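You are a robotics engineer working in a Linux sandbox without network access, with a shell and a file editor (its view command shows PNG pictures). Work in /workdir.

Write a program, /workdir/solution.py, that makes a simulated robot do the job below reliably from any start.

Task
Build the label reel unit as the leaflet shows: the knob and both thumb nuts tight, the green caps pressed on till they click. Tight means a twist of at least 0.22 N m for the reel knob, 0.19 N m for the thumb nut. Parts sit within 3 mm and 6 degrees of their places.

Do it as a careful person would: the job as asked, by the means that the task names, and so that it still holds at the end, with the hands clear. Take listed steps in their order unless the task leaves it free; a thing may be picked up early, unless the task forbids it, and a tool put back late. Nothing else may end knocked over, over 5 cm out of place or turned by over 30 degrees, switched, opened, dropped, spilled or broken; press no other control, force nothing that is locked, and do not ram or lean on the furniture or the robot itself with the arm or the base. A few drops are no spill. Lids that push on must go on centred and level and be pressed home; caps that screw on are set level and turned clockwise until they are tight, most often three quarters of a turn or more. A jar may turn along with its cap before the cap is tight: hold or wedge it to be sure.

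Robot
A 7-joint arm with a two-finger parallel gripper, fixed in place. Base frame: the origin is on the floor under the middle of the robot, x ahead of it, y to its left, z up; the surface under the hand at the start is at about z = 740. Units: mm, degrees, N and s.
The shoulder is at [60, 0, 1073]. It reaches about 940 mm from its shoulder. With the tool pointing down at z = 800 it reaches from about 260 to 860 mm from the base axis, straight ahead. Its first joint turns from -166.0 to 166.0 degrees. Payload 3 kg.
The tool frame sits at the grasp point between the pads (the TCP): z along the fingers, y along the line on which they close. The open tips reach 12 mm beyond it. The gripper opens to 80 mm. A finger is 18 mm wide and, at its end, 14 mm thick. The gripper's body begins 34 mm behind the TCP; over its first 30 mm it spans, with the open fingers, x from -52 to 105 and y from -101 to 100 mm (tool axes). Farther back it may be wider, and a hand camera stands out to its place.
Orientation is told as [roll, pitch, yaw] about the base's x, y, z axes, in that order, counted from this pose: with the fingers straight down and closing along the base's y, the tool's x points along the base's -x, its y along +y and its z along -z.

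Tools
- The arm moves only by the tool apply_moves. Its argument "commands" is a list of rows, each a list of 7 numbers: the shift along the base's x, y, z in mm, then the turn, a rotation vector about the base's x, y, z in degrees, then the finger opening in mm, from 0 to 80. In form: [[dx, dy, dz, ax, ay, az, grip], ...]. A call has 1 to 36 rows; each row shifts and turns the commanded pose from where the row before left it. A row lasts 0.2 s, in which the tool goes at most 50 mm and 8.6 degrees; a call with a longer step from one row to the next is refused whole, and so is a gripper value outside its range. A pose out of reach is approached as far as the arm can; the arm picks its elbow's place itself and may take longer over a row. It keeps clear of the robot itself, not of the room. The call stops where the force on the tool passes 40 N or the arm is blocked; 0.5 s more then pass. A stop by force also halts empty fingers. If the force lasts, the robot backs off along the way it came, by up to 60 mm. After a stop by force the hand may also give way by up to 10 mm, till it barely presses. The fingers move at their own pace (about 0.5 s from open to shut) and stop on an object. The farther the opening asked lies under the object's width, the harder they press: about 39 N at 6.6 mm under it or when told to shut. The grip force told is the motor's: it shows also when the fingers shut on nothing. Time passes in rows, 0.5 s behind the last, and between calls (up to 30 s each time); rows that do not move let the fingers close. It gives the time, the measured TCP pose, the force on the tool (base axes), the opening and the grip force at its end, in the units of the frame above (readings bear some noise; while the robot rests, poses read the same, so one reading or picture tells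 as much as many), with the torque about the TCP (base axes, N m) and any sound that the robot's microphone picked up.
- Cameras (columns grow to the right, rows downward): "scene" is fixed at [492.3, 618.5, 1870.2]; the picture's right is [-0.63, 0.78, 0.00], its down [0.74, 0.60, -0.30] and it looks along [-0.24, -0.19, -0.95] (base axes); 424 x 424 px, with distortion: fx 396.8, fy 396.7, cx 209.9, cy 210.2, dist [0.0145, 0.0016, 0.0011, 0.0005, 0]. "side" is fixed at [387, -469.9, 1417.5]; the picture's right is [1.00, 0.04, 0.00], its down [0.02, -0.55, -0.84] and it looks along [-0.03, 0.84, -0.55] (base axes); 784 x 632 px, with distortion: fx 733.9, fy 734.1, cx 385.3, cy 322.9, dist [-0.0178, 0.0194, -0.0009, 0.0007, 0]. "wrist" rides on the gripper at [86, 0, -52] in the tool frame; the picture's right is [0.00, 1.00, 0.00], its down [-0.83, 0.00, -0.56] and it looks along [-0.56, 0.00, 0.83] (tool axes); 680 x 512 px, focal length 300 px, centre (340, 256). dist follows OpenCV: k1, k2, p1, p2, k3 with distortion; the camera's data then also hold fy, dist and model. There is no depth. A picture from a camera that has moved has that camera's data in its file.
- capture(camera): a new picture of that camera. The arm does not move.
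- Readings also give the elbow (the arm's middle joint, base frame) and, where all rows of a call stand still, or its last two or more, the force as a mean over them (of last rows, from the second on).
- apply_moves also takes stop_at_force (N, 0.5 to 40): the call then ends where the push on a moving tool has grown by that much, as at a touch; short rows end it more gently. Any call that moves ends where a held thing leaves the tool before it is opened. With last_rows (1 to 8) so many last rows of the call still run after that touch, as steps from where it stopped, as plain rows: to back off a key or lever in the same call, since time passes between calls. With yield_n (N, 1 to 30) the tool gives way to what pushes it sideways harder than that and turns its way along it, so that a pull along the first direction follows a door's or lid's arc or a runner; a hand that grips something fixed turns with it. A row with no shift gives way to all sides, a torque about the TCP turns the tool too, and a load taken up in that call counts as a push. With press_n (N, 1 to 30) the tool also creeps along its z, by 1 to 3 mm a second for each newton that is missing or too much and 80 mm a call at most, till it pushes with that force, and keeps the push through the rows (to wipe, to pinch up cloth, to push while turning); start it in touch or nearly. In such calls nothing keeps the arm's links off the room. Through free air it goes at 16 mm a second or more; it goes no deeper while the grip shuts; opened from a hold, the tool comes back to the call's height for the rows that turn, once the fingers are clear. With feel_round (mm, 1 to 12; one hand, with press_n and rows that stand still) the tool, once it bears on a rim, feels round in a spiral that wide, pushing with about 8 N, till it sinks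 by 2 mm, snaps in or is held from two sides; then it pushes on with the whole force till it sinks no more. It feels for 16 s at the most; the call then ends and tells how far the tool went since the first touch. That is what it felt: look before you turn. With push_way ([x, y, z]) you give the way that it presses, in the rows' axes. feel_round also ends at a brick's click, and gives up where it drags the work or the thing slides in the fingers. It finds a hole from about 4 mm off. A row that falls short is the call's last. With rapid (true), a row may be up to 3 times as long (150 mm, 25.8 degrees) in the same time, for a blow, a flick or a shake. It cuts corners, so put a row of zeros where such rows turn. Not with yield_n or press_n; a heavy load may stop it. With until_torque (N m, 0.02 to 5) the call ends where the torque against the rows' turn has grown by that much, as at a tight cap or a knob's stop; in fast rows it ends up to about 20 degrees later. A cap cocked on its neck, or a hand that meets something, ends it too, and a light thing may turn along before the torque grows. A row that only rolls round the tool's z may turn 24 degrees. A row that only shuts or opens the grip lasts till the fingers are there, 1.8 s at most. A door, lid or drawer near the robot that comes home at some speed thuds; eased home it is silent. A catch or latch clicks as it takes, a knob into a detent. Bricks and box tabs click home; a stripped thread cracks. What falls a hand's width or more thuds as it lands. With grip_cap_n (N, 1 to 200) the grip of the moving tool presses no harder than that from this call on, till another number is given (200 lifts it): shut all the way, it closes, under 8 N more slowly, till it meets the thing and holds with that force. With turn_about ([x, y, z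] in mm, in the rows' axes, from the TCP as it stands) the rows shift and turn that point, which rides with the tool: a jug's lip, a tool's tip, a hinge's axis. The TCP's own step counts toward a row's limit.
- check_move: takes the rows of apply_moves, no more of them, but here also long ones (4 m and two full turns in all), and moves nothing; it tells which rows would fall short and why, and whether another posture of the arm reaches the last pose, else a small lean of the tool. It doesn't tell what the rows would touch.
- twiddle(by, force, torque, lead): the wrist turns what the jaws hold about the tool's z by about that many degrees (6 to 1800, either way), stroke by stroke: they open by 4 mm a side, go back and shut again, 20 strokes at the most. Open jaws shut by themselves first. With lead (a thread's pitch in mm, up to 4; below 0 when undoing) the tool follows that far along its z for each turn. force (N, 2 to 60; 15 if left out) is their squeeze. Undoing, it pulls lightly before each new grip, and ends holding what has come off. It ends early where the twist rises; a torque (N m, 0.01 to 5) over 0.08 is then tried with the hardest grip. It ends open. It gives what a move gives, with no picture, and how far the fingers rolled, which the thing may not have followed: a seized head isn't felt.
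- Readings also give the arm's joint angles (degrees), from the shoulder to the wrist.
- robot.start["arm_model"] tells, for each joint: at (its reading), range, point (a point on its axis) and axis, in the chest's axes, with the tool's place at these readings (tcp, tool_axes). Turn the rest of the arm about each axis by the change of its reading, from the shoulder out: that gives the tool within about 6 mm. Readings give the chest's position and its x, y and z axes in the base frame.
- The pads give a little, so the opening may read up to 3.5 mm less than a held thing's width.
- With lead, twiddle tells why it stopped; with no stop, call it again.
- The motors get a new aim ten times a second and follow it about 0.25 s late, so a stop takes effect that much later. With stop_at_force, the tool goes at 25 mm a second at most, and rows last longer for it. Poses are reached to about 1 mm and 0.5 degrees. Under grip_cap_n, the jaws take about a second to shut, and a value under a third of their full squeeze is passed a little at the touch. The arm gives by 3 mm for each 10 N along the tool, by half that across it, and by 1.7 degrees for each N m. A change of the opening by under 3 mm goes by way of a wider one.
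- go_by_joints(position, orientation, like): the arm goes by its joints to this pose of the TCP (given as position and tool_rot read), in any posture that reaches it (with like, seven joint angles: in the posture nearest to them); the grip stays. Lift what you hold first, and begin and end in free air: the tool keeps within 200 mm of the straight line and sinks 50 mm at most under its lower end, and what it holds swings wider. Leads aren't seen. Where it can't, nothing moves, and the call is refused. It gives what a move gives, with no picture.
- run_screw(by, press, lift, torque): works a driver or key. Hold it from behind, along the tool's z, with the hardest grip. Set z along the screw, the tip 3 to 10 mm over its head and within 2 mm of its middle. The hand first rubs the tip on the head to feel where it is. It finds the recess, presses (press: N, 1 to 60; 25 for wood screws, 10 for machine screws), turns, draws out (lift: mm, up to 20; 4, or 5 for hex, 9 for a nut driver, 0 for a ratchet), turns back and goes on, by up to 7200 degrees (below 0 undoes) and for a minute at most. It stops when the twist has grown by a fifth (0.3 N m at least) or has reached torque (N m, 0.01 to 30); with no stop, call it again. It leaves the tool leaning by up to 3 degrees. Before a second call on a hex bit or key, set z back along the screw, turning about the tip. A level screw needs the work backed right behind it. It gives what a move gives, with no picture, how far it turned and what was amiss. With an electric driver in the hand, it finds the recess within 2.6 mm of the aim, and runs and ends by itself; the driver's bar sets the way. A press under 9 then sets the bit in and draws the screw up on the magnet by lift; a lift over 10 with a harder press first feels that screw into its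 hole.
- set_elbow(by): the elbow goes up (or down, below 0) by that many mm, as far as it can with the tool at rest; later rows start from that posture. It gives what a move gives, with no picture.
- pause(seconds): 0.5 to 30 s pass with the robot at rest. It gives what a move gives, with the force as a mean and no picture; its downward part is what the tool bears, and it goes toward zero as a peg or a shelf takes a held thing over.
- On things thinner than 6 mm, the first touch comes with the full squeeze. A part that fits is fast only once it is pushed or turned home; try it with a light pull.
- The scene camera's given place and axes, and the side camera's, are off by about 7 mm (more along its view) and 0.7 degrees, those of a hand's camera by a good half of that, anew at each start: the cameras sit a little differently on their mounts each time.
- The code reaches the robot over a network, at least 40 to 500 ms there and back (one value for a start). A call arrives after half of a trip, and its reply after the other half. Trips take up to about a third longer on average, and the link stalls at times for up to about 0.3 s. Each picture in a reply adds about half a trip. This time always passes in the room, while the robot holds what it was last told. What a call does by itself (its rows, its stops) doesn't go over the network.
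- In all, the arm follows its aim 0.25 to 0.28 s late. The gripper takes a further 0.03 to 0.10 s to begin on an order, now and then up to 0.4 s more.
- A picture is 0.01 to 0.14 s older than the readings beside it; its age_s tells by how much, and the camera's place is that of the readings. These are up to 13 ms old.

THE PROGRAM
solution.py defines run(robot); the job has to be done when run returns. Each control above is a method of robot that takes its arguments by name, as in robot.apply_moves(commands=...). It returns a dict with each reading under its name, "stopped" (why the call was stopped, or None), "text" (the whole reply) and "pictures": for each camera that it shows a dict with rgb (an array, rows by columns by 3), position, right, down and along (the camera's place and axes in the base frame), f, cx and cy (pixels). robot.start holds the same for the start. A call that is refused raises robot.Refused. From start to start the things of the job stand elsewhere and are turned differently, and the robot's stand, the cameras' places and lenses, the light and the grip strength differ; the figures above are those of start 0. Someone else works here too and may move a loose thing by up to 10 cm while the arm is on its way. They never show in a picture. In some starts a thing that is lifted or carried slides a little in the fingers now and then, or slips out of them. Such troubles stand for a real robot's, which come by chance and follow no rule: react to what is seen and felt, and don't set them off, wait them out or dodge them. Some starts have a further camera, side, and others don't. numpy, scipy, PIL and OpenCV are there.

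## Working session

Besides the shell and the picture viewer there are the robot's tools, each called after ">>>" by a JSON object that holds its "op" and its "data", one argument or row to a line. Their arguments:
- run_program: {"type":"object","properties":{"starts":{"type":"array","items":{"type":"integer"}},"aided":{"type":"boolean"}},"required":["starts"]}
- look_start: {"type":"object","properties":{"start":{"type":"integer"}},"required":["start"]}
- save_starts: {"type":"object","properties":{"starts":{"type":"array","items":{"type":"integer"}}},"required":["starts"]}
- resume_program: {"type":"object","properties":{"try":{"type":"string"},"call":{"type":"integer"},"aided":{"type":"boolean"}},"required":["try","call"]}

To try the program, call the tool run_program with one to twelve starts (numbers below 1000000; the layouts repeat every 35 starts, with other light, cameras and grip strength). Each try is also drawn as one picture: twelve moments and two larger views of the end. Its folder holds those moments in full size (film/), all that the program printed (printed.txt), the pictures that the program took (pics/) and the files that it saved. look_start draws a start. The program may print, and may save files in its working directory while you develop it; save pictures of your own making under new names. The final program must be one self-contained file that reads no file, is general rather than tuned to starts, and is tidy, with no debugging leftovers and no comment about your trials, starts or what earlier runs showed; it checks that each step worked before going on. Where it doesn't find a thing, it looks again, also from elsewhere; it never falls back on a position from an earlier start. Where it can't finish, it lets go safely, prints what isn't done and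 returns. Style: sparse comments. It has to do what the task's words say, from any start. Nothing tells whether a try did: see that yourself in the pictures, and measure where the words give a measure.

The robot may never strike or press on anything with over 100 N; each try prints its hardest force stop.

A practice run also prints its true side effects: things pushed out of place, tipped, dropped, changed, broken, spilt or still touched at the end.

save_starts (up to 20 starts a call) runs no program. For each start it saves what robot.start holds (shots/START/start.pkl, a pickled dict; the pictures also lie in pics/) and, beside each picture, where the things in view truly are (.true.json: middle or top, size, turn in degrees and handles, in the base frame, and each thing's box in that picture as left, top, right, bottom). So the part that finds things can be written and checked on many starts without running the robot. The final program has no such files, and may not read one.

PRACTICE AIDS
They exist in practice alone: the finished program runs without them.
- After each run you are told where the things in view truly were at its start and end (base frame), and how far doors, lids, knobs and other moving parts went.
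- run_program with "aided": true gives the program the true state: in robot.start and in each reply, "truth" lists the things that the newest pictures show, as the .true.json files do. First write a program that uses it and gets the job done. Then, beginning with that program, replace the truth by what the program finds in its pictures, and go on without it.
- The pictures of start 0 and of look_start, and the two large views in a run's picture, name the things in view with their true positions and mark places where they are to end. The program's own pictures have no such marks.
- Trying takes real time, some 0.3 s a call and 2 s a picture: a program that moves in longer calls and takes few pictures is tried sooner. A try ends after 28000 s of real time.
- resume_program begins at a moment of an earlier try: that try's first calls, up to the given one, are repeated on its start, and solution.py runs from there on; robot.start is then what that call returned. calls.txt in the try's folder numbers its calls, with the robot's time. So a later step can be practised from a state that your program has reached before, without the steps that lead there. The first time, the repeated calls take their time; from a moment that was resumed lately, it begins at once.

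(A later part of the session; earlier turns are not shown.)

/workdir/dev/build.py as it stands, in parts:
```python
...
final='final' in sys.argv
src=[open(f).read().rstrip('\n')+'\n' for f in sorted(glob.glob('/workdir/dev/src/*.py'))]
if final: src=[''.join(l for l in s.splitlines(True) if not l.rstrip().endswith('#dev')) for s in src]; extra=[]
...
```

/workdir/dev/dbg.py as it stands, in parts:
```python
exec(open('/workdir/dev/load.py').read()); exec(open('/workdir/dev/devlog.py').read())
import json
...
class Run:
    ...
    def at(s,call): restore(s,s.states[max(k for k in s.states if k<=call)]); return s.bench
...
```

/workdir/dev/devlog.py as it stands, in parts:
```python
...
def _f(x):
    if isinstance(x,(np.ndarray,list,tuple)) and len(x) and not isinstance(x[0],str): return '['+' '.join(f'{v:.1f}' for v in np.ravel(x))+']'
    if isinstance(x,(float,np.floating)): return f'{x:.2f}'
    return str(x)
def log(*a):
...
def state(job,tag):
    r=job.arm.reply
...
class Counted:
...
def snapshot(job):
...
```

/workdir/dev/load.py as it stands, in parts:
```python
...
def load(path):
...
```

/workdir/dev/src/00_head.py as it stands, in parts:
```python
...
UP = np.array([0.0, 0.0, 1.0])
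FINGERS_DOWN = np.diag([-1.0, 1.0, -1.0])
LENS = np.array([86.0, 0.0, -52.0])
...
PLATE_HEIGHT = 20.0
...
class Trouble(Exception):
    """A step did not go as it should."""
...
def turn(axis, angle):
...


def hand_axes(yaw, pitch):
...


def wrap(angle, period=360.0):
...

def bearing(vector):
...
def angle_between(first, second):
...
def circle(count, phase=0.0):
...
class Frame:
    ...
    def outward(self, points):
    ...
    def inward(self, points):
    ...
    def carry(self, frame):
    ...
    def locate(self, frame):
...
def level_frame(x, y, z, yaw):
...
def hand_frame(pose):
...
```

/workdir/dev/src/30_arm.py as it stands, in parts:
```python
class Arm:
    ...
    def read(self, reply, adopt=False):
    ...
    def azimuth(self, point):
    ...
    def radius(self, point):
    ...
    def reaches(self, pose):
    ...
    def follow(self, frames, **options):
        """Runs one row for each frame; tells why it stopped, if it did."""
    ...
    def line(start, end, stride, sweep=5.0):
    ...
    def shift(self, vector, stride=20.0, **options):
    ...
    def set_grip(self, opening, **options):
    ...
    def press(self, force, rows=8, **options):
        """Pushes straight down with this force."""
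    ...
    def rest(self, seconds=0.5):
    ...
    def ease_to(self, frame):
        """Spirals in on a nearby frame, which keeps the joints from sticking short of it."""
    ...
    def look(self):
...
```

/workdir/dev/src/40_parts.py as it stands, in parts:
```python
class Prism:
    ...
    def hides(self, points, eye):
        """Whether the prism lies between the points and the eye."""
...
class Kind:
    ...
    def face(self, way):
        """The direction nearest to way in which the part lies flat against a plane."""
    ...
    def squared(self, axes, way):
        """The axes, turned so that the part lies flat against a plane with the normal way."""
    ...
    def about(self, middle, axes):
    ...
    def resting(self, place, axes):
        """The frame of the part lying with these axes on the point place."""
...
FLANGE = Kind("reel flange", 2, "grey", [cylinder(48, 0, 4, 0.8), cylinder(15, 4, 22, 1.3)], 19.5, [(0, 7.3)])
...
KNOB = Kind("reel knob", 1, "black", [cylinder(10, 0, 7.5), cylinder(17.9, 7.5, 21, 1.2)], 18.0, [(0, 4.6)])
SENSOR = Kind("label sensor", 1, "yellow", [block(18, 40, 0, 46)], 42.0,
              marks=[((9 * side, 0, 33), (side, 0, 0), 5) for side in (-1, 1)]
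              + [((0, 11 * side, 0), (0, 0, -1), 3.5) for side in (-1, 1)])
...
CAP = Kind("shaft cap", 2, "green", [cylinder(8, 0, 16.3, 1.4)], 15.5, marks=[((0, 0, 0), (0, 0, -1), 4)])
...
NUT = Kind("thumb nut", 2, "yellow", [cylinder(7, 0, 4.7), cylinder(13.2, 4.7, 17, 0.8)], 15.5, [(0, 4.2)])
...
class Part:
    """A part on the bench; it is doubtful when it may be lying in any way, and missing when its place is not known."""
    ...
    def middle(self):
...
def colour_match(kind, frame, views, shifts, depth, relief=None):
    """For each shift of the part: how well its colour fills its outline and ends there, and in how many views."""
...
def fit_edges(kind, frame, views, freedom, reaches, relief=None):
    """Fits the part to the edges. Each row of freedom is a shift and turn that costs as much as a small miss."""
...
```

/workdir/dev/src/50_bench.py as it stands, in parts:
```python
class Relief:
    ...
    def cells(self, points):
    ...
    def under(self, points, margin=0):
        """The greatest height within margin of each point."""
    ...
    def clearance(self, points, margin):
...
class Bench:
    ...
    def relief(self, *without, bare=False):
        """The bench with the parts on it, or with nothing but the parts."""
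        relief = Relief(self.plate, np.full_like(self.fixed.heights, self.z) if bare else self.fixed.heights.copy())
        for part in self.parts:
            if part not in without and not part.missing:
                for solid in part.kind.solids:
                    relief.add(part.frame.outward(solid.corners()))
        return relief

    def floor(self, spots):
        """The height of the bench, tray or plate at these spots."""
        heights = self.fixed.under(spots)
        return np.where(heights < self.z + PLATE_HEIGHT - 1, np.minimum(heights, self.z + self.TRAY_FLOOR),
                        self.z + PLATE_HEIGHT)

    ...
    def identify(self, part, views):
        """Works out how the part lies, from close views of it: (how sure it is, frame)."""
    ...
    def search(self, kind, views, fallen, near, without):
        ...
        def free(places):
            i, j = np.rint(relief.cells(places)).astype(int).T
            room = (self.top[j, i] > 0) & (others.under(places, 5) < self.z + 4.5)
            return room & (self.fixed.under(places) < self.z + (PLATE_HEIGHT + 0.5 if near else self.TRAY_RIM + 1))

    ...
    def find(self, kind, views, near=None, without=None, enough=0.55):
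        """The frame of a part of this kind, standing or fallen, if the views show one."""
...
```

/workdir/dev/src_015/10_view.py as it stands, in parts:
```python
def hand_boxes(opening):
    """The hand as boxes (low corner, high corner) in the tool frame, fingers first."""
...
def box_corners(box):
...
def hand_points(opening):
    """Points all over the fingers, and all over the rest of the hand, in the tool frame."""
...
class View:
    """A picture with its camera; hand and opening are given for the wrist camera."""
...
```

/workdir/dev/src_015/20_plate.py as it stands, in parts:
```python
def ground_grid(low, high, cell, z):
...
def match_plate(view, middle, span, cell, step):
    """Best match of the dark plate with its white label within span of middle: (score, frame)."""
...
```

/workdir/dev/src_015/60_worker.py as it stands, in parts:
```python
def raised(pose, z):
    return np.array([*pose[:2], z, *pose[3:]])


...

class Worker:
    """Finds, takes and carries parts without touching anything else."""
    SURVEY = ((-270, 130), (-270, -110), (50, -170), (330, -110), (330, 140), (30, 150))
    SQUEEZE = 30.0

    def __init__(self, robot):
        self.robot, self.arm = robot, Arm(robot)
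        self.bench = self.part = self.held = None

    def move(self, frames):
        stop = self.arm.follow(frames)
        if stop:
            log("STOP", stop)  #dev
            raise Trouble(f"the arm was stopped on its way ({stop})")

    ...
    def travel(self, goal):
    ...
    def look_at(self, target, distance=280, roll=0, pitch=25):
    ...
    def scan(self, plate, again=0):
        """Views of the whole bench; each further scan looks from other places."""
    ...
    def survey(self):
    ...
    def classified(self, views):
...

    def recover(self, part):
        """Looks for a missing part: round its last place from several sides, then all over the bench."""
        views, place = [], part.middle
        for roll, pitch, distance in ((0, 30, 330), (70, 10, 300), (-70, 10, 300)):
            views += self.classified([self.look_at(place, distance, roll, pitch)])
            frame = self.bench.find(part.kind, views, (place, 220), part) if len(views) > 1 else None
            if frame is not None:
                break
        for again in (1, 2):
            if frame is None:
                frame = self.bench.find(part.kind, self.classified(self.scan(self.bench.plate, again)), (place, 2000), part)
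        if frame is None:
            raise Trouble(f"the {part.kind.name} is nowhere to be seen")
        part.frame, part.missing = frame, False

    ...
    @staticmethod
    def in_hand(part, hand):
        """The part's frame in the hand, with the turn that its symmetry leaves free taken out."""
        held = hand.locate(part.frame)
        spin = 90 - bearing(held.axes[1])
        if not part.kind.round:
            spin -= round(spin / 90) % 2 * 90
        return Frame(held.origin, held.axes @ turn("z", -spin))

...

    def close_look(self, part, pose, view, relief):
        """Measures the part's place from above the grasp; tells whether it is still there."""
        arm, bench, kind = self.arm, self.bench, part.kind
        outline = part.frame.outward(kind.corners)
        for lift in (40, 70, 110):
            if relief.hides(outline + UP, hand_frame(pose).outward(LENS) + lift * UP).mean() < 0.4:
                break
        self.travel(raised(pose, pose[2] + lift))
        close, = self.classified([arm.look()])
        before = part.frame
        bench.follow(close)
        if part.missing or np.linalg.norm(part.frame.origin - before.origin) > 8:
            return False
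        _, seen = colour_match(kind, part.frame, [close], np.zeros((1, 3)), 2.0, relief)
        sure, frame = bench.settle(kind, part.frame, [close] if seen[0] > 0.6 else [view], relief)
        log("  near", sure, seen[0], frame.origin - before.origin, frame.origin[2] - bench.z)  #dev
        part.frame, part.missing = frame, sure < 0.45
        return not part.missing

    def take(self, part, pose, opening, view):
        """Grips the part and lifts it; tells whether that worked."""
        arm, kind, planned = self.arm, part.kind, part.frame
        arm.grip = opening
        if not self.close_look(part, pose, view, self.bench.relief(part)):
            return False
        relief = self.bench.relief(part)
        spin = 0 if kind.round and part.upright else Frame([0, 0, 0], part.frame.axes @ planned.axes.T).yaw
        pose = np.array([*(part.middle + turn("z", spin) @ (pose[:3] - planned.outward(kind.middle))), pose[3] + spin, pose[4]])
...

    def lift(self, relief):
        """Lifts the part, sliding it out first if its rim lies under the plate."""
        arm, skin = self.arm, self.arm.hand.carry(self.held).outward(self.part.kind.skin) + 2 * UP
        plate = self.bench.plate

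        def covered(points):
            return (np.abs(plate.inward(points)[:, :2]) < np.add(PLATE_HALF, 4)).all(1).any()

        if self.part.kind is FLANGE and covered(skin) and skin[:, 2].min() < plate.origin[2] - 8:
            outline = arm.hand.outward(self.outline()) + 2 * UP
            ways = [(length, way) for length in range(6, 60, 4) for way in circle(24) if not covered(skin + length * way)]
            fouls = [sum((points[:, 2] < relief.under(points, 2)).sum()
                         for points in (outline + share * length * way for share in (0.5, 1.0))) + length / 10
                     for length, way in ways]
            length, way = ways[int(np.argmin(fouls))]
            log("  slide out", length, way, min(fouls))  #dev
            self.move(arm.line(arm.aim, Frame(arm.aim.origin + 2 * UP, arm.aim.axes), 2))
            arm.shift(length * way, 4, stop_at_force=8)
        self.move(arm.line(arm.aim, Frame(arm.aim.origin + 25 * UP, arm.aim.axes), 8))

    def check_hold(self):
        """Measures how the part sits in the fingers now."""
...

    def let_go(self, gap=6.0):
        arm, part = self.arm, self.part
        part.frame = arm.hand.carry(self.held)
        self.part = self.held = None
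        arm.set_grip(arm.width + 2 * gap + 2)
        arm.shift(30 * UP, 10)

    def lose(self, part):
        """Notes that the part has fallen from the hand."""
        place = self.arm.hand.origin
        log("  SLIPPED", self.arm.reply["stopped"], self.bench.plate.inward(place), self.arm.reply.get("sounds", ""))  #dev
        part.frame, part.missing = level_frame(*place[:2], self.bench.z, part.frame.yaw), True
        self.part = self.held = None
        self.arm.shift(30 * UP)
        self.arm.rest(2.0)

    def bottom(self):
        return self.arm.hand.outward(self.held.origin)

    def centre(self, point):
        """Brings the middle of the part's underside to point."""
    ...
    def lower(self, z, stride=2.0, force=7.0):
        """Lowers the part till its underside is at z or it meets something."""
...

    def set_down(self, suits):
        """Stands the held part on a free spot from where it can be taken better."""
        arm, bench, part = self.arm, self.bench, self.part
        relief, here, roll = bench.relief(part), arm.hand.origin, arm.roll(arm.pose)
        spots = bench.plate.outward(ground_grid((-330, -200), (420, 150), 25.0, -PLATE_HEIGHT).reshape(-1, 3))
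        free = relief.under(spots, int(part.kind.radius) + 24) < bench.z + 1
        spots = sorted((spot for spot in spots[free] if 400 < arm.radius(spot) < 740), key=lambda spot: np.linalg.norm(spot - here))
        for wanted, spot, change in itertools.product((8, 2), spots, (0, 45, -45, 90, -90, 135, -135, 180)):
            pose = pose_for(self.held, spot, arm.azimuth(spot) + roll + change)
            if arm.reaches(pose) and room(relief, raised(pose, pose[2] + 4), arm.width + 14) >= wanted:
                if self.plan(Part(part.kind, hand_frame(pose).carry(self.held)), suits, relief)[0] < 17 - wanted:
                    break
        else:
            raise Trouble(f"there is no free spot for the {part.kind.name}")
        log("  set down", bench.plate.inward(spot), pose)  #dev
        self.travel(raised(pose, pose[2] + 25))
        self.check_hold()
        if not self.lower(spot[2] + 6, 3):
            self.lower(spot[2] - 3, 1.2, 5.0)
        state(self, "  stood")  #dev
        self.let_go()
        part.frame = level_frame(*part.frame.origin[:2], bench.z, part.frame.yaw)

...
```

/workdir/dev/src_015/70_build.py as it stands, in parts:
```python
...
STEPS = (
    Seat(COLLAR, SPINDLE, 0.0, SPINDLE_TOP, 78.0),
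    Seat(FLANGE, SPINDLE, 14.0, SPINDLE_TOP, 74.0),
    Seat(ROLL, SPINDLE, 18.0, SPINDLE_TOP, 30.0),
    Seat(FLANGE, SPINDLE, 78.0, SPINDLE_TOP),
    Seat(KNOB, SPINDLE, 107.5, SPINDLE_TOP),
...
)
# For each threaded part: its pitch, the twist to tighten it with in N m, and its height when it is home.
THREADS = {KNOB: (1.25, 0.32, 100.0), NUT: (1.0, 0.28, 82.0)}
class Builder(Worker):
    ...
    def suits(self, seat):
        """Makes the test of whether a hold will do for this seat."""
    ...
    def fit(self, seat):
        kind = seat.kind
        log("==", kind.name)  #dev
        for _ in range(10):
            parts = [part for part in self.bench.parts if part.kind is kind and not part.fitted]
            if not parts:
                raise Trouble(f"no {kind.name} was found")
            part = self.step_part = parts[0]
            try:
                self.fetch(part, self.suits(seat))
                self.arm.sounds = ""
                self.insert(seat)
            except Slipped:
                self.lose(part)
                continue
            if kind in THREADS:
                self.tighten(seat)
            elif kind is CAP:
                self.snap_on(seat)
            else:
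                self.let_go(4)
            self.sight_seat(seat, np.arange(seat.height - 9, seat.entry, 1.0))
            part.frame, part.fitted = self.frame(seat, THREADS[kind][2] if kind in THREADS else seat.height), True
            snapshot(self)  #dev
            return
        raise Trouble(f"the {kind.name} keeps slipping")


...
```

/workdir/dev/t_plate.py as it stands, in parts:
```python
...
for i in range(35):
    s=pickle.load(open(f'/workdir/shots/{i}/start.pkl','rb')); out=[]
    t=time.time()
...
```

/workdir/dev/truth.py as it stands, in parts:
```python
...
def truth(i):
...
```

```bash
cd /workdir; cat > dev/ed.py <<'E'
def sub(p,old,new,cnt=1):
    s=open(p).read(); assert old in s,(p,old); open(p,'w').write(s.replace(old,new,cnt))
def between(p,a,b,new):
    s=open(p).read(); i=s.index(a); j=s.index(b,i) if b else len(s); open(p,'w').write(s[:i]+new+s[j:])
H,V,L,A,P,B,G,W,U=['/workdir/dev/src/'+n+'.py' for n in '00_head 10_view 20_plate 30_arm 40_parts 50_bench 55_grasp 60_worker 70_build'.split()]
E
cat > dev/src/55_grasp.py <<'E'
Grasp = collections.namedtuple("Grasp", "cost pose opening direct")
NO_GRASP = Grasp(np.inf, None, None, False)


def raised(pose, z):
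    return np.array([*pose[:2], z, *pose[3:]])


def pose_for(held, point, yaw):
    """The hand pose that stands the held part upright on point."""
    pitch = np.degrees(np.arctan2(held.axes[0, 2], -held.axes[2, 2]))
    return np.array([*(point - hand_axes(yaw, pitch) @ held.origin), yaw, pitch])


def in_hand(part, hand):
    """The part's frame in the hand once the pads have squared it, with its symmetries taken out."""
    kind, held = part.kind, hand.locate(part.frame)
    axes = kind.squared(held.axes, np.array([0.0, 1.0, 0.0]))
    if abs(axes[1, 2]) < 0.5:
        spin = 90 - bearing(axes[1])
        axes = axes @ turn("z", -spin if kind.round else round(spin / 90) % 2 * 90 - spin)
    if kind.two_way and axes[2, 2] > 0:
        axes = axes @ turn("y", 180)
    return kind.about(held.outward(kind.middle) * [1, 0, 1], axes)


def seen_hold(kind, held, view):
    """The part's place in the hand as the view shows it; it stays as it was unless the view clearly says otherwise."""
    hand = view.hand
    freedom = np.zeros((3, 6))
    freedom[:2, :3] = hand.axes.T[[0, 2]] * 0.5
    freedom[2, 3:] = hand.axes[:, 1]
    frame, share = fit_edges(kind, hand.carry(held), [view], freedom, (3, 2, 1.5))
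    wide, wide_share = fit_edges(kind, hand.carry(held), [view], 4 * freedom, (14, 8, 4, 2, 1.5))
    log("  hold", hand.locate(frame).origin - held.origin, share, hand.locate(wide).origin - held.origin, wide_share)  #dev
    return hand.locate(wide) if wide_share > share + 0.2 else held


def landing(kind, held):
    """How to put the held part down as nearly upright as can be: (cost, the hand's pitch, the TCP's height)."""
    pitches = np.arange(-60.0, 70.0, 2.0)
    ups = np.array([hand_axes(0, pitch)[2] for pitch in pitches]) if False else pitched_ups(pitches)
    boxes = hand_boxes(0.0)
    lowest = [-(points @ ups.T).min(0) for points in
              (held.outward(kind.corners), np.concatenate([box_corners(box) for box in boxes[:6]]),
               np.concatenate([box_corners(box) for box in boxes[6:]]))]
    heights = np.max([lowest[0], lowest[1] + 1.5, lowest[2] + 4.5], axis=0)
    faces = np.array([kind.face(up) for up in ups @ held.axes])
    tilts = np.degrees(np.arccos(np.clip((faces * (ups @ held.axes)).sum(1), -1, 1)))
    costs = 30 * (1 - faces[:, 2]) + 0.5 * tilts + 1.5 * (heights - lowest[0]) + np.abs(pitches) / 40
    best = np.argmin(costs + 100 * (tilts > 27))
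    return costs[best], pitches[best], heights[best]


class Planner:
    """Works out how the hand can get at things."""

    def __init__(self, arm):
        self.arm = arm

    def room(self, relief, pose, opening):
        """The sideways margin that the hand keeps as it comes straight down to pose; 0 if it would touch."""
        fingers, body = map(hand_frame(pose).outward, hand_points(round(opening)))
        wrist = self.arm.shoulder + self.arm.wrist(pose)
        body = np.concatenate([body, wrist + 70 * circle(12) - 30 * UP, wrist + 35 * circle(6) - 70 * UP])
        best = 0
        for margin in (2, 4, 8, 14):
            if relief.clearance(fingers, margin) < 1.5 or relief.clearance(body, margin + 4) < 1 + margin / 2:
                break
            best = margin
        return best

    def poses(self, part):
        """Hand poses round the part, each with its cost."""
        kind, frame, solid = part.kind, part.frame, part.kind.solids[-1]
        if part.upright:
            points = [(frame.outward((kind.hold + extra) * UP), extra) for extra in (0.0, 2.0, 4.5)]
        else:
            inset = min(9.0, (solid.high - solid.low) / 2)
            levels = {solid.low + inset, solid.high - inset, (solid.low + solid.high) / 2}
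            points = [(frame.outward(level * UP) + rise * UP, rise / 3) for level in levels for rise in (3, 6, 9)]
        level_axis = frame.axes[:, 2 if kind.round else np.argmin(np.abs(frame.axes[2]))]
        for yaw in np.arange(0, 360, 7.5) + (0 if kind.round and part.upright else bearing(level_axis)):
            across = turn("z", yaw)[:, 1] @ frame.axes
            skew = angle_between(across, kind.face(across))
            if skew > 13 + angle_between(frame.axes[2], kind.face(frame.axes[2])) / 2 or kind.width(across) > 68:
                continue
            for pitch, (point, cost) in itertools.product(np.arange(-35, 51, 5.0), points):
                pose = np.array([*point, yaw, pitch])
                if abs((point - part.middle) @ frame.axes @ across) < 4 and self.arm.reaches(pose):
                    cost += sum(8 * (abs(wrap(yaw - failed[3])) < 20) for failed in part.failed_grasps)
                    yield pose, cost + skew / 1.5 + abs(pitch) / 6 + abs(self.arm.roll(pose)) / 60, skew

    def plan(self, part, suits, relief):
        """The best grasp; it is direct if suits says that the part can be fitted from that hold."""
        kind, best = part.kind, NO_GRASP
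        for pose, cost, skew in sorted(self.poses(part), key=lambda entry: entry[1]):
            if cost >= best.cost:
                break
            hand = hand_frame(pose)
            width = kind.width(hand.axes[:, 1] @ part.frame.axes) + skew / 3
            for gap, penalty in ((8, 0), (4, 4)):
                opening = min(width + 2 * gap, 80)
                total = cost + penalty + {0: np.inf, 2: 13, 4: 5, 8: 1.5, 14: 0}[self.room(relief, pose, opening)]
                if total >= best.cost:
                    continue
                held = in_hand(part, hand)
                if held.outward(kind.corners)[:, 2].min() < -31:
                    break
                direct = suits(held)
                total += 3 * relief.hides(part.middle[None], hand.outward(LENS) + 40 * UP)[0]
                total += 0 if direct else 12 + landing(kind, held)[0]
                best = min(best, Grasp(total, pose, opening, direct), key=lambda grasp: grasp.cost)
        return best

    def parking(self, bench, part, held, suits, away_from=None):
        """Where to put the held part down so that it can be taken better: the hand's pose, and the part's frame."""
        arm, kind, relief = self.arm, part.kind, bench.relief(part)
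        _, pitch, height = landing(kind, held)
        spots = bench.plate.outward(ground_grid((-330, -180), (420, 150), 25.0, -PLATE_HEIGHT).reshape(-1, 3))
        spots = spots[relief.under(spots, int(max(kind.radius, kind.height / 2)) + 24) < bench.z + 1]
        spots = [spot for spot in spots if 400 < arm.radius(spot) < 740
                 and (away_from is None or np.linalg.norm(spot - away_from) > 170)]
        crowding = [6 * (relief.under(spot, 70) > bench.z + 10) + np.linalg.norm(spot - arm.hand.origin) / 50 for spot in spots]
        options, roll = [], arm.roll(arm.pose)
        for index in np.argsort(crowding):
            for change in (0, 45, -45, 90, -90, 135, -135, 180):
                yaw = arm.azimuth(spots[index]) + roll + change
                axes = hand_axes(yaw, pitch)
                pose = np.array([*(spots[index] - axes @ held.outward(kind.middle))[:2], bench.z + height, yaw, pitch])
                margin = arm.reaches(pose) and self.room(relief, raised(pose, pose[2] + 4), arm.width + 14)
                if margin >= 4:
                    frame = kind.resting(spots[index], kind.squared(axes @ held.axes, UP))
                    grasp = self.plan(Part(kind, frame), suits, relief)
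                    options.append((grasp.cost + crowding[index] + 3 * (margin < 8), pose, frame))
                    if grasp.cost < 4 or kind.round and frame.axes[2, 2] > 0.9:
                        break
            if len(options) >= 12 or options and min(option[0] for option in options) < crowding[index] + 4:
                break
        if not options:
            raise Trouble(f"there is no free spot for the {kind.name}")
        return min(options, key=lambda option: option[0])[1:]

    def shove(self, bench, part, suits):
        """How to push the part to where it can be gripped: (starting pose, way, length), or None."""
        kind, frame, relief, crowded = part.kind, part.frame, bench.relief(part), bench.relief()
        skin, floor = frame.outward(kind.skin), bench.floor(part.middle[None])[0]
        pushes = []
        for angle, turned in itertools.product(frame.yaw + np.arange(0, 360, 45 if kind.round else 90), (90, -90, 0, 180)):
            way = turn("z", angle)[:, 0]
            for back, pitch in itertools.product(np.arange(12, 110, 4), (0, -15, 15, -30, 30)):
                pose = np.array([*(part.middle - back * way)[:2], floor + 16 + abs(pitch) / 10, angle + turned, pitch])
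                if back < ((part.middle - skin) @ way).max() + 32 and self.arm.reaches(pose) and self.room(crowded, pose, 0) >= 2:
                    pushes.append((pose, way))
                    break
        for length in range(15, 330, 15):
            pushes = [(pose, way) for pose, way in pushes
                      if (relief.under(skin + length * way, 2) < floor + 1).all() and bench.covers(part.middle + (length + 40) * way)
                      and self.arm.reaches(pose + [*(length * way), 0, 0]) and self.room(relief, pose + [*(length * way), 0, 0], 0) >= 2]
            for way, pose in {tuple(way): pose for pose, way in reversed(pushes)}.items():
                if self.plan(Part(kind, Frame(frame.origin + length * np.array(way), frame.axes)), suits, relief).pose is not None:
                    return pose, np.array(way), length + 12
        return None
E
python3 - <<'E'
exec(open('/workdir/dev/ed.py').read())
sub(B,'if part not in without and not part.missing:','if part not in without:')
sub(B,'''    def floor(self''','''    def covers(self, points):
        """Whether the bench top lies under these points."""
        i, j = np.moveaxis(np.rint(self.fixed.cells(points)).astype(int), -1, 0)
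        return self.top[np.clip(j, 0, self.top.shape[0] - 1), np.clip(i, 0, self.top.shape[1] - 1)] > 0

    def floor(self''')
sub(B,'''            i, j = np.rint(relief.cells(places)).astype(int).T
            room = (self.top[j, i] > 0) & (others''','''            room = self.covers(places) & (others''')
sub(G,'''    ups = np.array([hand_axes(0, pitch)[2] for pitch in pitches]) if False else pitched_ups(pitches)
    boxes = hand_boxes(0.0)
    lowest = [-(points @ ups.T).min(0) for points in
              (held.outward(kind.corners), np.concatenate([box_corners(box) for box in boxes[:6]]),
               np.concatenate([box_corners(box) for box in boxes[6:]]))]
''','''    ups = np.stack([np.sin(np.radians(pitches)), 0 * pitches, -np.cos(np.radians(pitches))], axis=1)
    lowest = [-(points @ ups.T).min(0) for points in (held.outward(kind.corners), *hand_points(0))]
''')
between(W,'def raised(','class Worker','')
sub(W,'''        self.bench = self.part = self.held = None
''','''        self.planner = Planner(self.arm)
        self.bench = self.part = self.held = None
''')
sub(W,'''            log("STOP", stop)  #dev
''','')
between(W,'    def recover(self','    def close_look','''    def examine(self, part):
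        """Looks at the part from three sides to see how it lies; gives the views."""
        sights = ((220, -75, -5), (220, 110, 0), (230, 0, 20))
        views = self.classified([self.look_at(part.middle, *sight) for sight in sights])
        sure, frame = self.bench.identify(part, views)
        log("  examined", sure, frame.outward(part.kind.middle), "axis", frame.axes[:, 2] * 10, told(self.arm, part.kind, frame))  #dev
        part.doubtful = part.missing = sure < 0.55
        if not part.missing:
            part.frame = frame
        return views

    def recover(self, part):
        """Looks for a missing part: round its last place first, then all over the bench."""
        views, place, bench = [], part.middle, self.bench
        for again in range(4):
            if again < 2:
                sights = (((380, 0, 25), (300, 70, 10)), ((300, -70, 10), (300, 150, 15)))[again]
                views += self.classified([self.look_at(place, *sight) for sight in sights])
            else:
                views += self.classified(self.scan(bench.plate, again))
            frame = bench.find(part.kind, views, (place, 2000), part, 0.4)
            if frame is not None:
                part.frame = frame
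                views += self.examine(part)
                if not part.missing:
                    return
        raise Trouble(f"the {part.kind.name} is nowhere to be seen")

    def sight(self, part):
        """A fresh view of the part and of its neighbours."""
        for _ in range(4):
            if part.missing:
                self.recover(part)
            view, = self.examine(part)[-1:] if part.doubtful else self.classified([self.look_at(part.middle)])
            self.bench.follow(view)
            if not part.missing and not part.doubtful:
                return view
        raise Trouble(f"the {part.kind.name} could not be made out")

''')
between(W,'    def take(self','    def lift(self','''    def take(self, part, grasp, view):
        """Grips the part and lifts it; tells whether that worked."""
        arm, kind, planned, pose = self.arm, part.kind, part.frame, grasp.pose
        log("  plan", grasp.cost, self.bench.plate.inward(pose[:3]), "pitch", pose[4], "roll", arm.roll(pose), grasp.opening, grasp.direct)  #dev
        arm.grip = grasp.opening
        if not self.close_look(part, pose, view, self.bench.relief(part)):
            return False
        relief, spin = self.bench.relief(part), bearing(part.frame.axes @ planned.axes[0])
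        place = part.middle + turn("z", spin) @ (pose[:3] - planned.outward(kind.middle))
        pose = np.array([*place, pose[3] + spin, pose[4]])
        part.failed_grasps.append(pose)
        if not self.planner.room(relief, raised(pose, pose[2] + 1), grasp.opening):
            return False
        above, close = (hand_frame(raised(pose, pose[2] + lift)) for lift in (32, 5))
        self.move(arm.line(arm.aim, above, 10))
        stop = arm.follow(arm.line(above, close, 4) + arm.line(close, hand_frame(pose), 1.5), stop_at_force=7)
        if arm.hand.origin[2] < pose[2] + (2.5 if stop else 5):
            if stop:
                arm.shift(1.5 * UP)
            arm.set_grip(0, grip_cap_n=self.SQUEEZE)
            arm.rest()
            width = kind.width(arm.hand.axes[:, 1] @ part.frame.axes)
            log("  grip", arm.width, "of", width, arm.reply["finger_force"], "at", arm.hand.origin - pose[:3], "j", np.round(arm.reply["joint angles"]).astype(int).tolist().__repr__())  #dev
            if -4.5 < arm.width - width < 1.5:
                self.part, self.held, arm.held_width = part, in_hand(part, arm.hand), arm.width
                part.failed_grasps = []
                self.lift(relief)
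                return True
            arm.set_grip(grasp.opening)
        state(self, "  MISSED")  #dev
        arm.shift(40 * UP)
        part.doubtful = True
        return False

''')
between(W,'    def let_go(self','    def bottom(','''    def let_go(self, gap=6.0):
        arm = self.arm
        self.part.frame = arm.hand.carry(self.held)
        self.part = self.held = arm.held_width = None
        arm.set_grip(arm.width + 2 * gap + 2)
        arm.shift(30 * UP, 10)

    def lose(self):
        """Notes that the held part has fallen from the hand."""
        part, arm = self.part, self.arm
        log("  SLIPPED", self.bench.plate.inward(arm.hand.origin), "from", self.bench.plate.inward(part.middle))  #dev
        place = (arm.hand.origin + part.middle) / 2
        part.frame, part.missing = level_frame(*place[:2], self.bench.z, 0), True
        self.part = self.held = arm.held_width = None
        arm.grip = min(arm.width + 30, 80)
        arm.shift(30 * UP)
        arm.rest(2.0)

''')
between(W,'    def set_down(self',None,'''    def set_down(self, suits, away_from=None):
        """Puts the held part on a free spot, turning it toward upright as far as the hand can."""
        arm, part = self.arm, self.part
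        pose, frame = self.planner.parking(self.bench, part, self.held, suits, away_from)
        log("  set down", self.bench.plate.inward(pose[:3]), "pitch", pose[4], "roll", arm.roll(pose), "lean", angle_between(hand_frame(pose).axes @ self.held.axes[:, 2], UP))  #dev
        self.travel(raised(pose, pose[2] + 25))
        self.check_hold()
        if not arm.shift((pose[2] + 6 - arm.hand.origin[2]) * UP, 3, stop_at_force=7):
            arm.shift((pose[2] - 2 - arm.hand.origin[2]) * UP, 1.2, stop_at_force=5)
        part.doubtful = not part.upright or angle_between(arm.hand.axes @ self.held.axes[:, 2], UP) > 5
        log("  landed", arm.hand.origin - pose[:3], bool(arm.reply["stopped"]), np.round(arm.reply["joint angles"]).astype(int).tolist().__repr__())  #dev
        self.let_go()
        part.frame = frame

    def push(self, part, pose, way, length):
        arm, length = self.arm, min(length, 120)
        log("  push", self.bench.plate.inward(pose[:3]), way, length, pose[4])  #dev
        arm.grip = 0.0
        self.travel(raised(pose, pose[2] + 30))
        if not arm.shift((pose[2] - arm.hand.origin[2]) * UP, 3, stop_at_force=7):
            arm.shift(length * way, 4, stop_at_force=10)
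            gone = (arm.hand.origin - pose[:3]) @ way
            part.frame = Frame(part.frame.origin + max(gone - 6, 0) * way, part.frame.axes)
            arm.shift(-4 * way)
        arm.shift(40 * UP)
        part.doubtful = True

    def make_room(self, part, suits):
        """Moves a neighbour that is in the hand's way, or else pushes the part out."""
        bench, planner = self.bench, self.planner
        for other in sorted(bench.parts, key=lambda other: np.linalg.norm(other.middle - part.middle))[1:5]:
            if not other.fitted and planner.plan(part, suits, bench.relief(part, other)).pose is not None:
                view = self.sight(other)
                grasp = planner.plan(other, is_level, bench.relief(other))
                if grasp.pose is not None:
                    log("  neighbour", other.kind.name)  #dev
                    if self.take(other, grasp, view):
                        self.set_down(is_level, part.middle)
                    return
        shove = planner.shove(bench, part, suits)
        if shove is None:
            raise Trouble(f"the hand cannot get at the {part.kind.name}")
        self.push(part, *shove)

    def fetch(self, part, suits):
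        """Takes the part in a way that suits, if need be after standing it up or putting it somewhere else."""
        for _ in range(10):
            view = self.sight(part)
            grasp = self.planner.plan(part, suits, self.bench.relief(part))
            if grasp.pose is None:
                self.make_room(part, suits)
            elif self.take(part, grasp, view):
                if suits(self.held):
                    return
                self.set_down(suits)
        raise Trouble(f"the {part.kind.name} could not be taken")
''')
sub(G,'''def in_hand(''','''def is_level(held):
    """Whether the part stands straight between the pads, on the tool's axis."""
    return held.axes[2, 2] < -np.cos(np.radians(4)) and abs(held.origin[0]) < 2.5


def in_hand(''')
open('/workdir/dev/devlog.py','a').write('''def told(arm,kind,frame):
    ts=[t for t in (getattr(arm,'truth',None) or []) if t['name'].endswith(kind.name)]
    if not ts: return ''
    t=min(ts,key=lambda t:np.linalg.norm(frame.outward(kind.middle)-t['centre']))
    return f"TRUE err {_f(frame.outward(kind.middle)-t['centre'])} tilt {t.get('tilt')} vs {angle_between(frame.axes[:,2],UP):.0f}"
''')
E
python3 - <<'E'
import json,pickle
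s=pickle.load(open('/workdir/shots/2/start.pkl','rb')); print(s.keys())
E
```

```text
dict_keys(['stopped', 'text', 't', 'position', 'tool_rot', 'force', 'moment', 'width', 'finger_force', 'joint angles', 'elbow', 'chest position', 'chest axes', 'pictures', 'arm_model'])
```

```bash
cd /workdir; python3 - <<'E'
exec(open('/workdir/dev/ed.py').read())
between(U,'# For each threaded part',None,'''# The threaded parts: their pitch, their height when home, and the twists in N m that they need and are given.
Thread = collections.namedtuple("Thread", "lead home needed given")
THREADS = {KNOB: Thread(1.25, 99.5, 0.22, 0.32), NUT: Thread(1.0, 82.0, 0.19, 0.28)}


class Builder(Worker):
    """Puts the parts in their places."""

    def point(self, seat, height):
        return self.bench.plate.outward([*seat.place, height])

    def frame(self, seat, height):
        return self.bench.plate.carry(level_frame(*seat.place, height, seat.yaw))

    def height(self):
        return self.bottom()[2] - self.bench.plate.origin[2]

    def approach(self, seat, held, relief):
        """The best yaw for putting the held part in its place, and how low the hand can take it; None if there is none."""
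        kind, plate, room, options = seat.kind, self.bench.plate, self.planner.room, []
        opening = kind.width([0, 1, 0]) + 10
        for change in np.arange(-180, 180, 15) if kind.round else (0, 180):
            yaw = plate.yaw + seat.yaw + change
            pose = pose_for(held, self.point(seat, seat.release), yaw)
            if self.arm.reaches(pose) and self.arm.reaches(raised(pose, pose[2] + seat.entry - seat.release + 10)):
                margin = room(relief, pose, opening)
                if margin >= 4:
                    options.append((abs(wrap(yaw - plate.yaw - 90)) / 30 - min(margin, 8), yaw))
        if not options:
            return None
        yaw, lowest = min(options)[1], seat.release
        while lowest > seat.height and room(relief, pose_for(held, self.point(seat, lowest - 2), yaw), opening) >= 4:
            lowest -= 2
        return yaw, max(lowest, seat.height)

    def suits(self, seat, part):
        """Makes the test of whether a hold will do for this seat."""
        relief, verdicts = self.bench.relief(part), {}

        def test(held):
            pitch = pose_for(held, np.zeros(3), 0.0)[4]
            if held.axes[1, 1] < 0.9 or abs(pitch) > 36 or seat.kind in (KNOB, NUT, CAP) and not is_level(held):
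                return False
            key = (round(pitch / 2), *np.round(held.origin / 2))
            if key not in verdicts:
                verdicts[key] = self.approach(seat, held, relief) is not None
            return verdicts[key]

        return test

    def insert(self, seat):
        """Lowers the held part on to its shaft, feeling for the way where it catches."""
        arm, base, held = self.arm, self.bench.plate.origin[2], None
        for _ in range(2):
            if self.held is not held:
                held = self.held
                way = self.approach(seat, held, self.bench.relief(self.part))
                if way is None or not self.suits(seat, self.part)(held):
                    raise Trouble(f"the {seat.kind.name} has shifted in the fingers")
                self.travel(pose_for(held, self.point(seat, seat.entry + 18), way[0]))
                self.check_hold()
        self.centre(self.point(seat, seat.entry + 6))
        lowest = way[1]
        lands = lowest <= seat.height
        for attempt in range(5):
            stop = self.lower(base + lowest - 3 * lands, 2.0 if self.height() > seat.entry - 25 else 3.0, 8.0)
            log("  down", self.bench.plate.inward(self.bottom()), "want", lowest, bool(stop))  #dev
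            if not stop or self.height() < lowest + 2.5:
                return
            if attempt == 0 or not lands and attempt < 3:
                arm.press(7, 6, yield_n=1.5)
            else:
                arm.press(8, feel_round=4)
            log("  pressed", self.bench.plate.inward(self.bottom()))  #dev
            if self.height() < lowest + 2.5:
                return
        arm.shift((seat.entry + 15 - self.height()) * UP, 3)
        raise Trouble(f"the {seat.kind.name} does not go on")

    def height_seen(self, seat, looks):
        """The height at which pictures show the part on its shaft; None if they do not."""
        kind, views = seat.kind, []
        heights = np.arange(seat.height - 9 * (kind in THREADS) - 3, seat.entry, 1.0)
        for sight in looks:
            views += self.classified([self.look_at(self.point(seat, seat.height + kind.height / 2), *sight)
                                      if sight else self.arm.look()])
            scores, _ = colour_match(kind, self.frame(seat, 0), views, heights[:, None] * UP, 1.5)
            fits = [fit_edges(kind, self.frame(seat, start), views, np.diag([0.1, 0.1, 2.0, 0, 0, 0])[:3], (3, 2, 1.5))
                    for start in (heights[scores.argmax()], seat.height)]
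            frame, share = max(fits, key=lambda fit: fit[1])
            height = self.bench.plate.inward(frame.origin)[2]
            log("  seat", seat.height, "seen", height, "share", share, "colour", np.interp(height, heights, scores))  #dev
            if share > 0.45 and np.interp(height, heights, scores) > 0.15 + 0.3 * (kind.colour not in ("grey", "cream")):
                return height
        return None

    def reach_round(self, seat, part, height, turned=0.0):
        """Brings the open fingers round the part that sits on its shaft at this height."""
        arm, kind = self.arm, seat.kind
        held = Frame(kind.hold * UP, FINGERS_DOWN)
        way = self.approach(seat, held, self.bench.relief(part))
        if way is None:
            raise Trouble(f"the hand cannot get at the {kind.name}")
        pose = pose_for(held, self.point(seat, max(height, way[1] * (kind not in (KNOB, NUT, CAP)))), way[0] + turned)
        part.frame, arm.grip = self.frame(seat, height), min(kind.width([0, 1, 0]) + 14, 80)
        self.travel(raised(pose, pose[2] + 25))
        arm.shift(-25 * UP, 4, stop_at_force=7)
        for _ in range(2):
            if np.linalg.norm(pose[:3] - arm.hand.origin) > 0.9:
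                arm.ease_to(Frame(arm.aim.origin + np.clip(pose[:3] - arm.hand.origin, -3, 3), arm.aim.axes))
        return held

    def press_home(self, seat):
        """Presses the held part down; a cap, till it clicks."""
        arm = self.arm
        if seat.kind is not CAP:
            arm.press(8, feel_round=3)
        for force in (10, 14, 18, 22) if seat.kind is CAP else ():
            if "snap" not in arm.sounds:
                arm.press(force)
        log("  home", "snap" in arm.sounds, self.height())  #dev

    def wring(self, twist):
        """Turns the gripped part on, a little at a time, till it resists with this twist; gives the most that it bore."""
        arm, felt = self.arm, []
        arm.set_grip(0, grip_cap_n=200)
        arm.rest()
        zero = arm.reply["moment"][2]
        for _ in range(40):
            arm.follow([Frame(arm.aim.origin, turn("z", -2.0) @ arm.aim.axes)])
            felt.append(arm.reply["moment"][2])
            if felt[-1] > twist:
                break
        arm.rest()  #dev
        log("  wring", zero, " ".join(f"{100 * t:.0f}" for t in felt), "| rest", arm.reply["moment"][2], arm.reply["finger_force"], arm.width, arm.force)  #dev
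        arm.set_grip(arm.width + 14)
        return max(felt)

    def tighten(self, seat, part, height):
        """Screws the part down from where it sits on its thread, and proves its twist."""
        arm, thread = self.arm, THREADS[seat.kind]
        for attempt in range(6):
            self.reach_round(seat, part, height)
            arm.set_grip(arm.grip, grip_cap_n=200)
            turns = 360 * (height - thread.home) / thread.lead + 180
            while turns > 90:
                reply = arm.read(self.robot.twiddle(by=float(min(turns, 1440)), force=15, torque=0.12, lead=thread.lead), adopt=True)
                state(self, "  twiddle")  #dev
                turns = 0 if reply["stopped"] else turns - max(reply["fingers rolled"], 360)
            arm.grip = arm.width
            arm.shift(30 * UP, 10)
            height = self.height_seen(seat, (None, (220, 0, 0), (220, 90, 0)))
            if height is None:
                raise Trouble(f"the {seat.kind.name} is not on its thread")
            if height < thread.home + 1.5:
                self.reach_round(seat, part, thread.home, 15 * attempt)
                twist = self.wring(thread.given)
                arm.shift(30 * UP, 10)
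                if twist > thread.needed + 0.03:
                    return thread.home
        raise Trouble(f"the {seat.kind.name} does not get tight")

    def finish(self, seat, part, height):
        """Takes the part home from this height on its shaft; gives the height at which it ends."""
        if seat.kind in THREADS:
            return self.tighten(seat, part, height)
        for _ in range(3):
            if height is not None and height < seat.height + 3 and (seat.kind is not CAP or "snap" in self.arm.sounds):
                return seat.height
            if height is None:
                break
            held = self.reach_round(seat, part, height)
            self.arm.set_grip(0, grip_cap_n=200)
            self.part, self.held = part, held
            self.press_home(seat)
            self.let_go(4)
            height = self.height_seen(seat, (None, (220, 0, 0)))
        raise Trouble(f"the {seat.kind.name} does not go home")

    def choose(self, seat):
        """The loose part for this seat that is easiest to take."""
        parts = [part for part in self.bench.parts if part.kind is seat.kind and not part.fitted]
        if not parts:
            return Part(seat.kind, level_frame(*self.bench.plate.origin[:2], self.bench.z, 0))
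        return min(parts, key=lambda part: len(parts) > 1
                   and self.planner.plan(part, self.suits(seat, part), self.bench.relief(part)).cost)

    def place(self, seat, part):
        """One go at putting the part on its shaft; tells whether it was let go there."""
        try:
            self.fetch(part, self.suits(seat, part))
            self.arm.sounds = ""
            self.insert(seat)
            if seat.kind is CAP:
                self.press_home(seat)
            self.let_go(4)
            return True
        except Slipped:
            over_seat = np.linalg.norm((self.bottom() - self.point(seat, 0))[:2]) < 20
            self.lose()
            return over_seat

    def fit(self, seat):
        log("==", seat.kind.name)  #dev
        part, troubles = self.choose(seat), 0
        for _ in range(12):
            try:
                if self.place(seat, part):
                    height = self.height_seen(seat, (None, (220, 0, 0), (220, 90, 0)))
                    part.missing = height is None
                    if height is not None:
                        break
            except Trouble as trouble:
                log("  TROUBLE", trouble)  #dev
                troubles += 1
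                if troubles > 2:
                    raise
                self.back_off()
                part.doubtful = True
        else:
            raise Trouble(f"the {seat.kind.name} does not stay on")
        part.frame, part.fitted = self.frame(seat, self.finish(seat, part, height)), True
        snapshot(self)  #dev


def run(robot):
    robot = Counted(robot)  #dev
    builder, done = Builder(robot), 0
    try:
        builder.survey()
        snapshot(builder)  #dev
        for seat in STEPS:
            builder.fit(seat)
            done += 1
        builder.arm.shift(60 * UP)
        log("ALL DONE")  #dev
    except (Trouble, robot.Refused) as trouble:
        log(traceback.format_exc())  #dev
        print(f"Stopped: {trouble}. Not done: " + ", ".join(seat.kind.name for seat in STEPS[done:]))
        builder.back_off()
''')
open(W,'a').write('''
    def back_off(self):
        """Lifts the hand clear and puts down what it holds."""
        arm = self.arm
        try:
            arm.aim = Frame(arm.hand.origin, hand_axes(*arm.pose[3:]))
            if self.part is None:
                arm.set_grip(max(arm.grip, arm.width + 10))
            arm.shift(50 * UP, 10)
            if self.part is not None:
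                self.set_down(is_level)
        except Slipped:
            self.lose()
''')
sub(U,'''        if not parts:
            return Part(seat.kind, level_frame(*self.bench.plate.origin[:2], self.bench.z, 0))
''','''        if not parts:
            raise Trouble(f"no {seat.kind.name} was found")
''')
E
cat > dev/t_plan.py <<'E'
exec(open('/workdir/dev/dbg.py').read())
import pickle
def mk(name,call):
    r=Run(name); b=r.at(call)
    class R: start=pickle.load(open(f"/workdir/shots/{int(name.split('start')[1])%35}/start.pkl",'rb'))
    w=Builder(R); w.bench=b; _ARM[0]=None; return w,b
if __name__=='__main__':
  w,b=mk('015_start4',352); seat=STEPS[12]; part=w.choose(seat); t=time.time()
  print(w.planner.plan(part,w.suits(seat,part),b.relief(part)),time.time()-t)
  print(b.plate.inward(part.middle)); s=w.planner.shove(b,part,w.suits(seat,part)); print(s and (b.plate.inward(s[0][:3]),s[0][3]-b.plate.yaw,s[0][4],s[1]@b.plate.axes,s[2]),time.time()-t)
  w,b=mk('015_start1',37)
  for seat in STEPS:
    part=w.choose(seat); t=time.time(); kind=seat.kind; su=w.suits(seat,part); g=w.planner.plan(part,su,b.relief(part)); out=f'{kind.name:16} {g.cost:.1f} {g.direct} {time.time()-t:.1f}s'
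    for lean,h in ((90,'x'),(90,'y'),(180,'x'),(38,'x')):
        if h=='y' and kind is not SENSOR or lean==38 and kind not in (KNOB,NUT) or lean==180 and kind.two_way or kind is FLANGE: continue
        p=Part(kind,kind.resting(b.plate.outward([-20,-170,-20]),turn('z',30)@turn(h,lean))); t=time.time(); rel=b.relief(*b.parts)
        g=w.planner.plan(p,su,rel)
        if g.pose is None: out+=f' | {lean} none'; continue
        held=in_hand(p,hand_frame(g.pose)); c,pi,hh=landing(kind,held); ax=hand_axes(0,pi)
        out+=f' | {lean}{h} c{g.cost:.0f} p{g.pose[4]:.0f}>{pi:.0f} lean{angle_between(ax@held.axes[:,2],UP):.0f} drop{hh+(held.outward(kind.corners)@ax[2]).min():.1f} {time.time()-t:.1f}s'
    print(out); part.fitted=True; part.frame=w.frame(seat,seat.height)
E
python3 dev/t_plan.py
```

```text
Grasp(cost=inf, pose=None, opening=None, direct=False) 0.551053524017334
[ 16.69 114.82 -13.  ]
None 1.5130512714385986
spacer collar    0.7 True 1.3s | 90x c34 p-15>48 lean27 drop0.2 2.9s
reel flange      0.0 True 1.5s
label roll       0.0 True 1.6s | 90x c21 p-20>68 lean2 drop0.0 5.0s
reel flange      0.1 True 1.1s
reel knob        0.0 True 1.3s | 90x c28 p-30>48 lean12 drop0.0 2.9s | 180x c60 p-15>52 lean113 drop0.0 5.1s | 38x c14 p35>-2 lean0 drop0.0 3.0s
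pressure roller  0.0 True 1.0s | 90x c22 p-20>68 lean2 drop0.0 4.4s
drive roller     2.5 True 0.8s | 90x c21 p-20>68 lean2 drop0.0 5.1s
label sensor     4.6 True 0.7s | 90x c21 p-25>64 lean1 drop0.0 7.3s | 90y c31 p0>68 lean22 drop0.0 3.9s | 180x c53 p-35>52 lean93 drop-0.0 8.4s
guide roller     0.0 True 1.4s | 90x c23 p-20>68 lean2 drop0.0 3.4s
guide roller     3.7 True 1.1s | 90x c23 p-20>68 lean2 drop0.0 3.9s
shaft cap        0.1 True 1.6s | 90x c36 p-20>48 lean22 drop2.5 1.6s | 180x c65 p-20>48 lean112 drop2.6 6.3s
shaft cap        13.0 True 3.5s | 90x c36 p-20>48 lean22 drop2.5 1.7s | 180x c65 p-20>48 lean112 drop2.6 7.0s
bearing bar      0.7 True 0.2s | 90x c43 p0>0 lean90 drop0.0 1.2s
thumb nut        0.0 True 1.0s | 90x c32 p-25>48 lean17 drop1.4 6.4s | 180x c68 p-10>54 lean116 drop4.7 7.8s | 38x c17 p0>38 lean0 drop-0.0 7.3s
thumb nut        0.1 True 1.2s | 90x c32 p-25>48 lean17 drop1.4 6.4s | 180x c68 p-10>54 lean116 drop4.7 9.0s | 38x c17 p0>38 lean0 drop-0.0 9.9s
```

```bash
cd /workdir; cat > dev/t_lay.py <<'E'
exec(open('/workdir/dev/dbg.py').read())
for i in range(35):
    s=pickle.load(open(f'/workdir/shots/{i}/start.pkl','rb'))
    vs=[View(p) for n,p in s['pictures'].items()]
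    sc,pl,v=max(((*match_plate(v,(200,0),750,6.0,6),v) for v in vs),key=lambda g:g[0]); sc,pl=match_plate(v,pl.origin,30,2.5,1.5)
    out=[]
    for t in truth(i):
        if 'tray' in t['name']: continue
        p=pl.inward(t['centre'])
        if 'bar' in t['name']: out.insert(0,f"bar({p[0]:.0f},{p[1]:.0f}) {wrap(t['yaw']-pl.yaw,180):.0f}")
        elif p[1]>70 and abs(p[0])<260: out.append(f"{t['name'].replace('small ','')[:9]}({p[0]:.0f},{p[1]:.0f})")
    print(i,*out)
E
python3 dev/t_lay.py
```

```text
0 bar(-1,-158) 38 label sen(-187,83) shaft cap(187,109)
1 bar(303,-195) -2 shaft cap(103,127)
2 bar(58,-199) -32 spacer co(6,117) guide rol(81,88)
3 bar(-31,-162) 78 guide rol(248,196) shaft cap(174,112)
4 bar(15,114) 2 reel flan(-196,77) drive rol(219,146) shaft cap(162,99) shaft cap(216,103)
5 bar(83,-159) 18 label sen(-82,137) drive rol(168,76) reel knob(-199,98) thumb nut(253,126)
6 bar(54,-202) 1 spacer co(-206,100) label sen(-51,124) guide rol(206,105) thumb nut(51,139)
7 bar(-124,-192) 22 spacer co(13,104) label rol(-209,91) pressure (237,91) thumb nut(227,177)
8 bar(-413,22) -79 pressure (-197,227) thumb nut(-92,195)
9 bar(58,-190) -18 spacer co(-45,88) label sen(-235,186) thumb nut(43,89) shaft cap(230,87) shaft cap(184,78)
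10 bar(-199,74) -4
11 bar(112,-181) -8 spacer co(30,105) pressure (194,117)
12 bar(-136,-179) 16 pressure (178,102)
13 bar(11,-161) 59 pressure (204,93) guide rol(-36,88)
14 bar(-105,-202) -38 label rol(-60,85) shaft cap(91,126)
15 bar(-44,-152) 72 label sen(-14,118) drive rol(203,126)
16 bar(42,-136) 13 thumb nut(13,100) shaft cap(-24,90)
17 bar(-10,-186) -54 spacer co(-133,106) thumb nut(167,89)
18 bar(-1,-179) 49 label sen(-105,128) thumb nut(161,101)
19 bar(-38,-196) 86 spacer co(-64,96) drive rol(31,114) guide rol(88,130)
20 bar(-12,-139) -75 reel flan(-210,112) guide rol(189,120) guide rol(52,112) thumb nut(-21,120)
21 bar(-70,-237) 18 spacer co(-36,92) drive rol(152,74) shaft cap(217,104) shaft cap(102,126)
22 bar(25,-168) 23
23 bar(49,-165) -86 spacer co(-32,107) pressure (98,107) reel knob(-207,132) thumb nut(250,212)
24 bar(49,-158) -34 spacer co(-242,88) drive rol(179,78) reel knob(-59,116) shaft cap(15,78) shaft cap(107,143)
25 bar(111,-193) 6 label rol(24,117) label sen(-254,95) thumb nut(169,113)
26 bar(80,-174) 71 label sen(-193,127) pressure (187,139) guide rol(29,148)
27 bar(-3,-97) 15 spacer co(132,120) label rol(46,112) pressure (191,132) reel knob(-40,124)
28 bar(53,-115) 0 reel knob(-31,112) thumb nut(202,121) shaft cap(147,99)
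29 bar(-19,-165) -16 drive rol(229,105)
30 bar(19,-171) 75 spacer co(121,138) label rol(-39,121) shaft cap(233,251)
31 bar(-43,-185) 72 label rol(-17,94) label sen(-167,121) thumb nut(61,80) thumb nut(155,77)
32 bar(17,-112) -4 spacer co(-181,81) drive rol(199,98) pressure (-21,98) shaft cap(66,104)
33 bar(-69,-78) 6 spacer co(-175,173) reel flan(-32,140) guide rol(157,168) shaft cap(52,177)
34 bar(296,-191) -9 label rol(-32,121) reel knob(-217,109)
```

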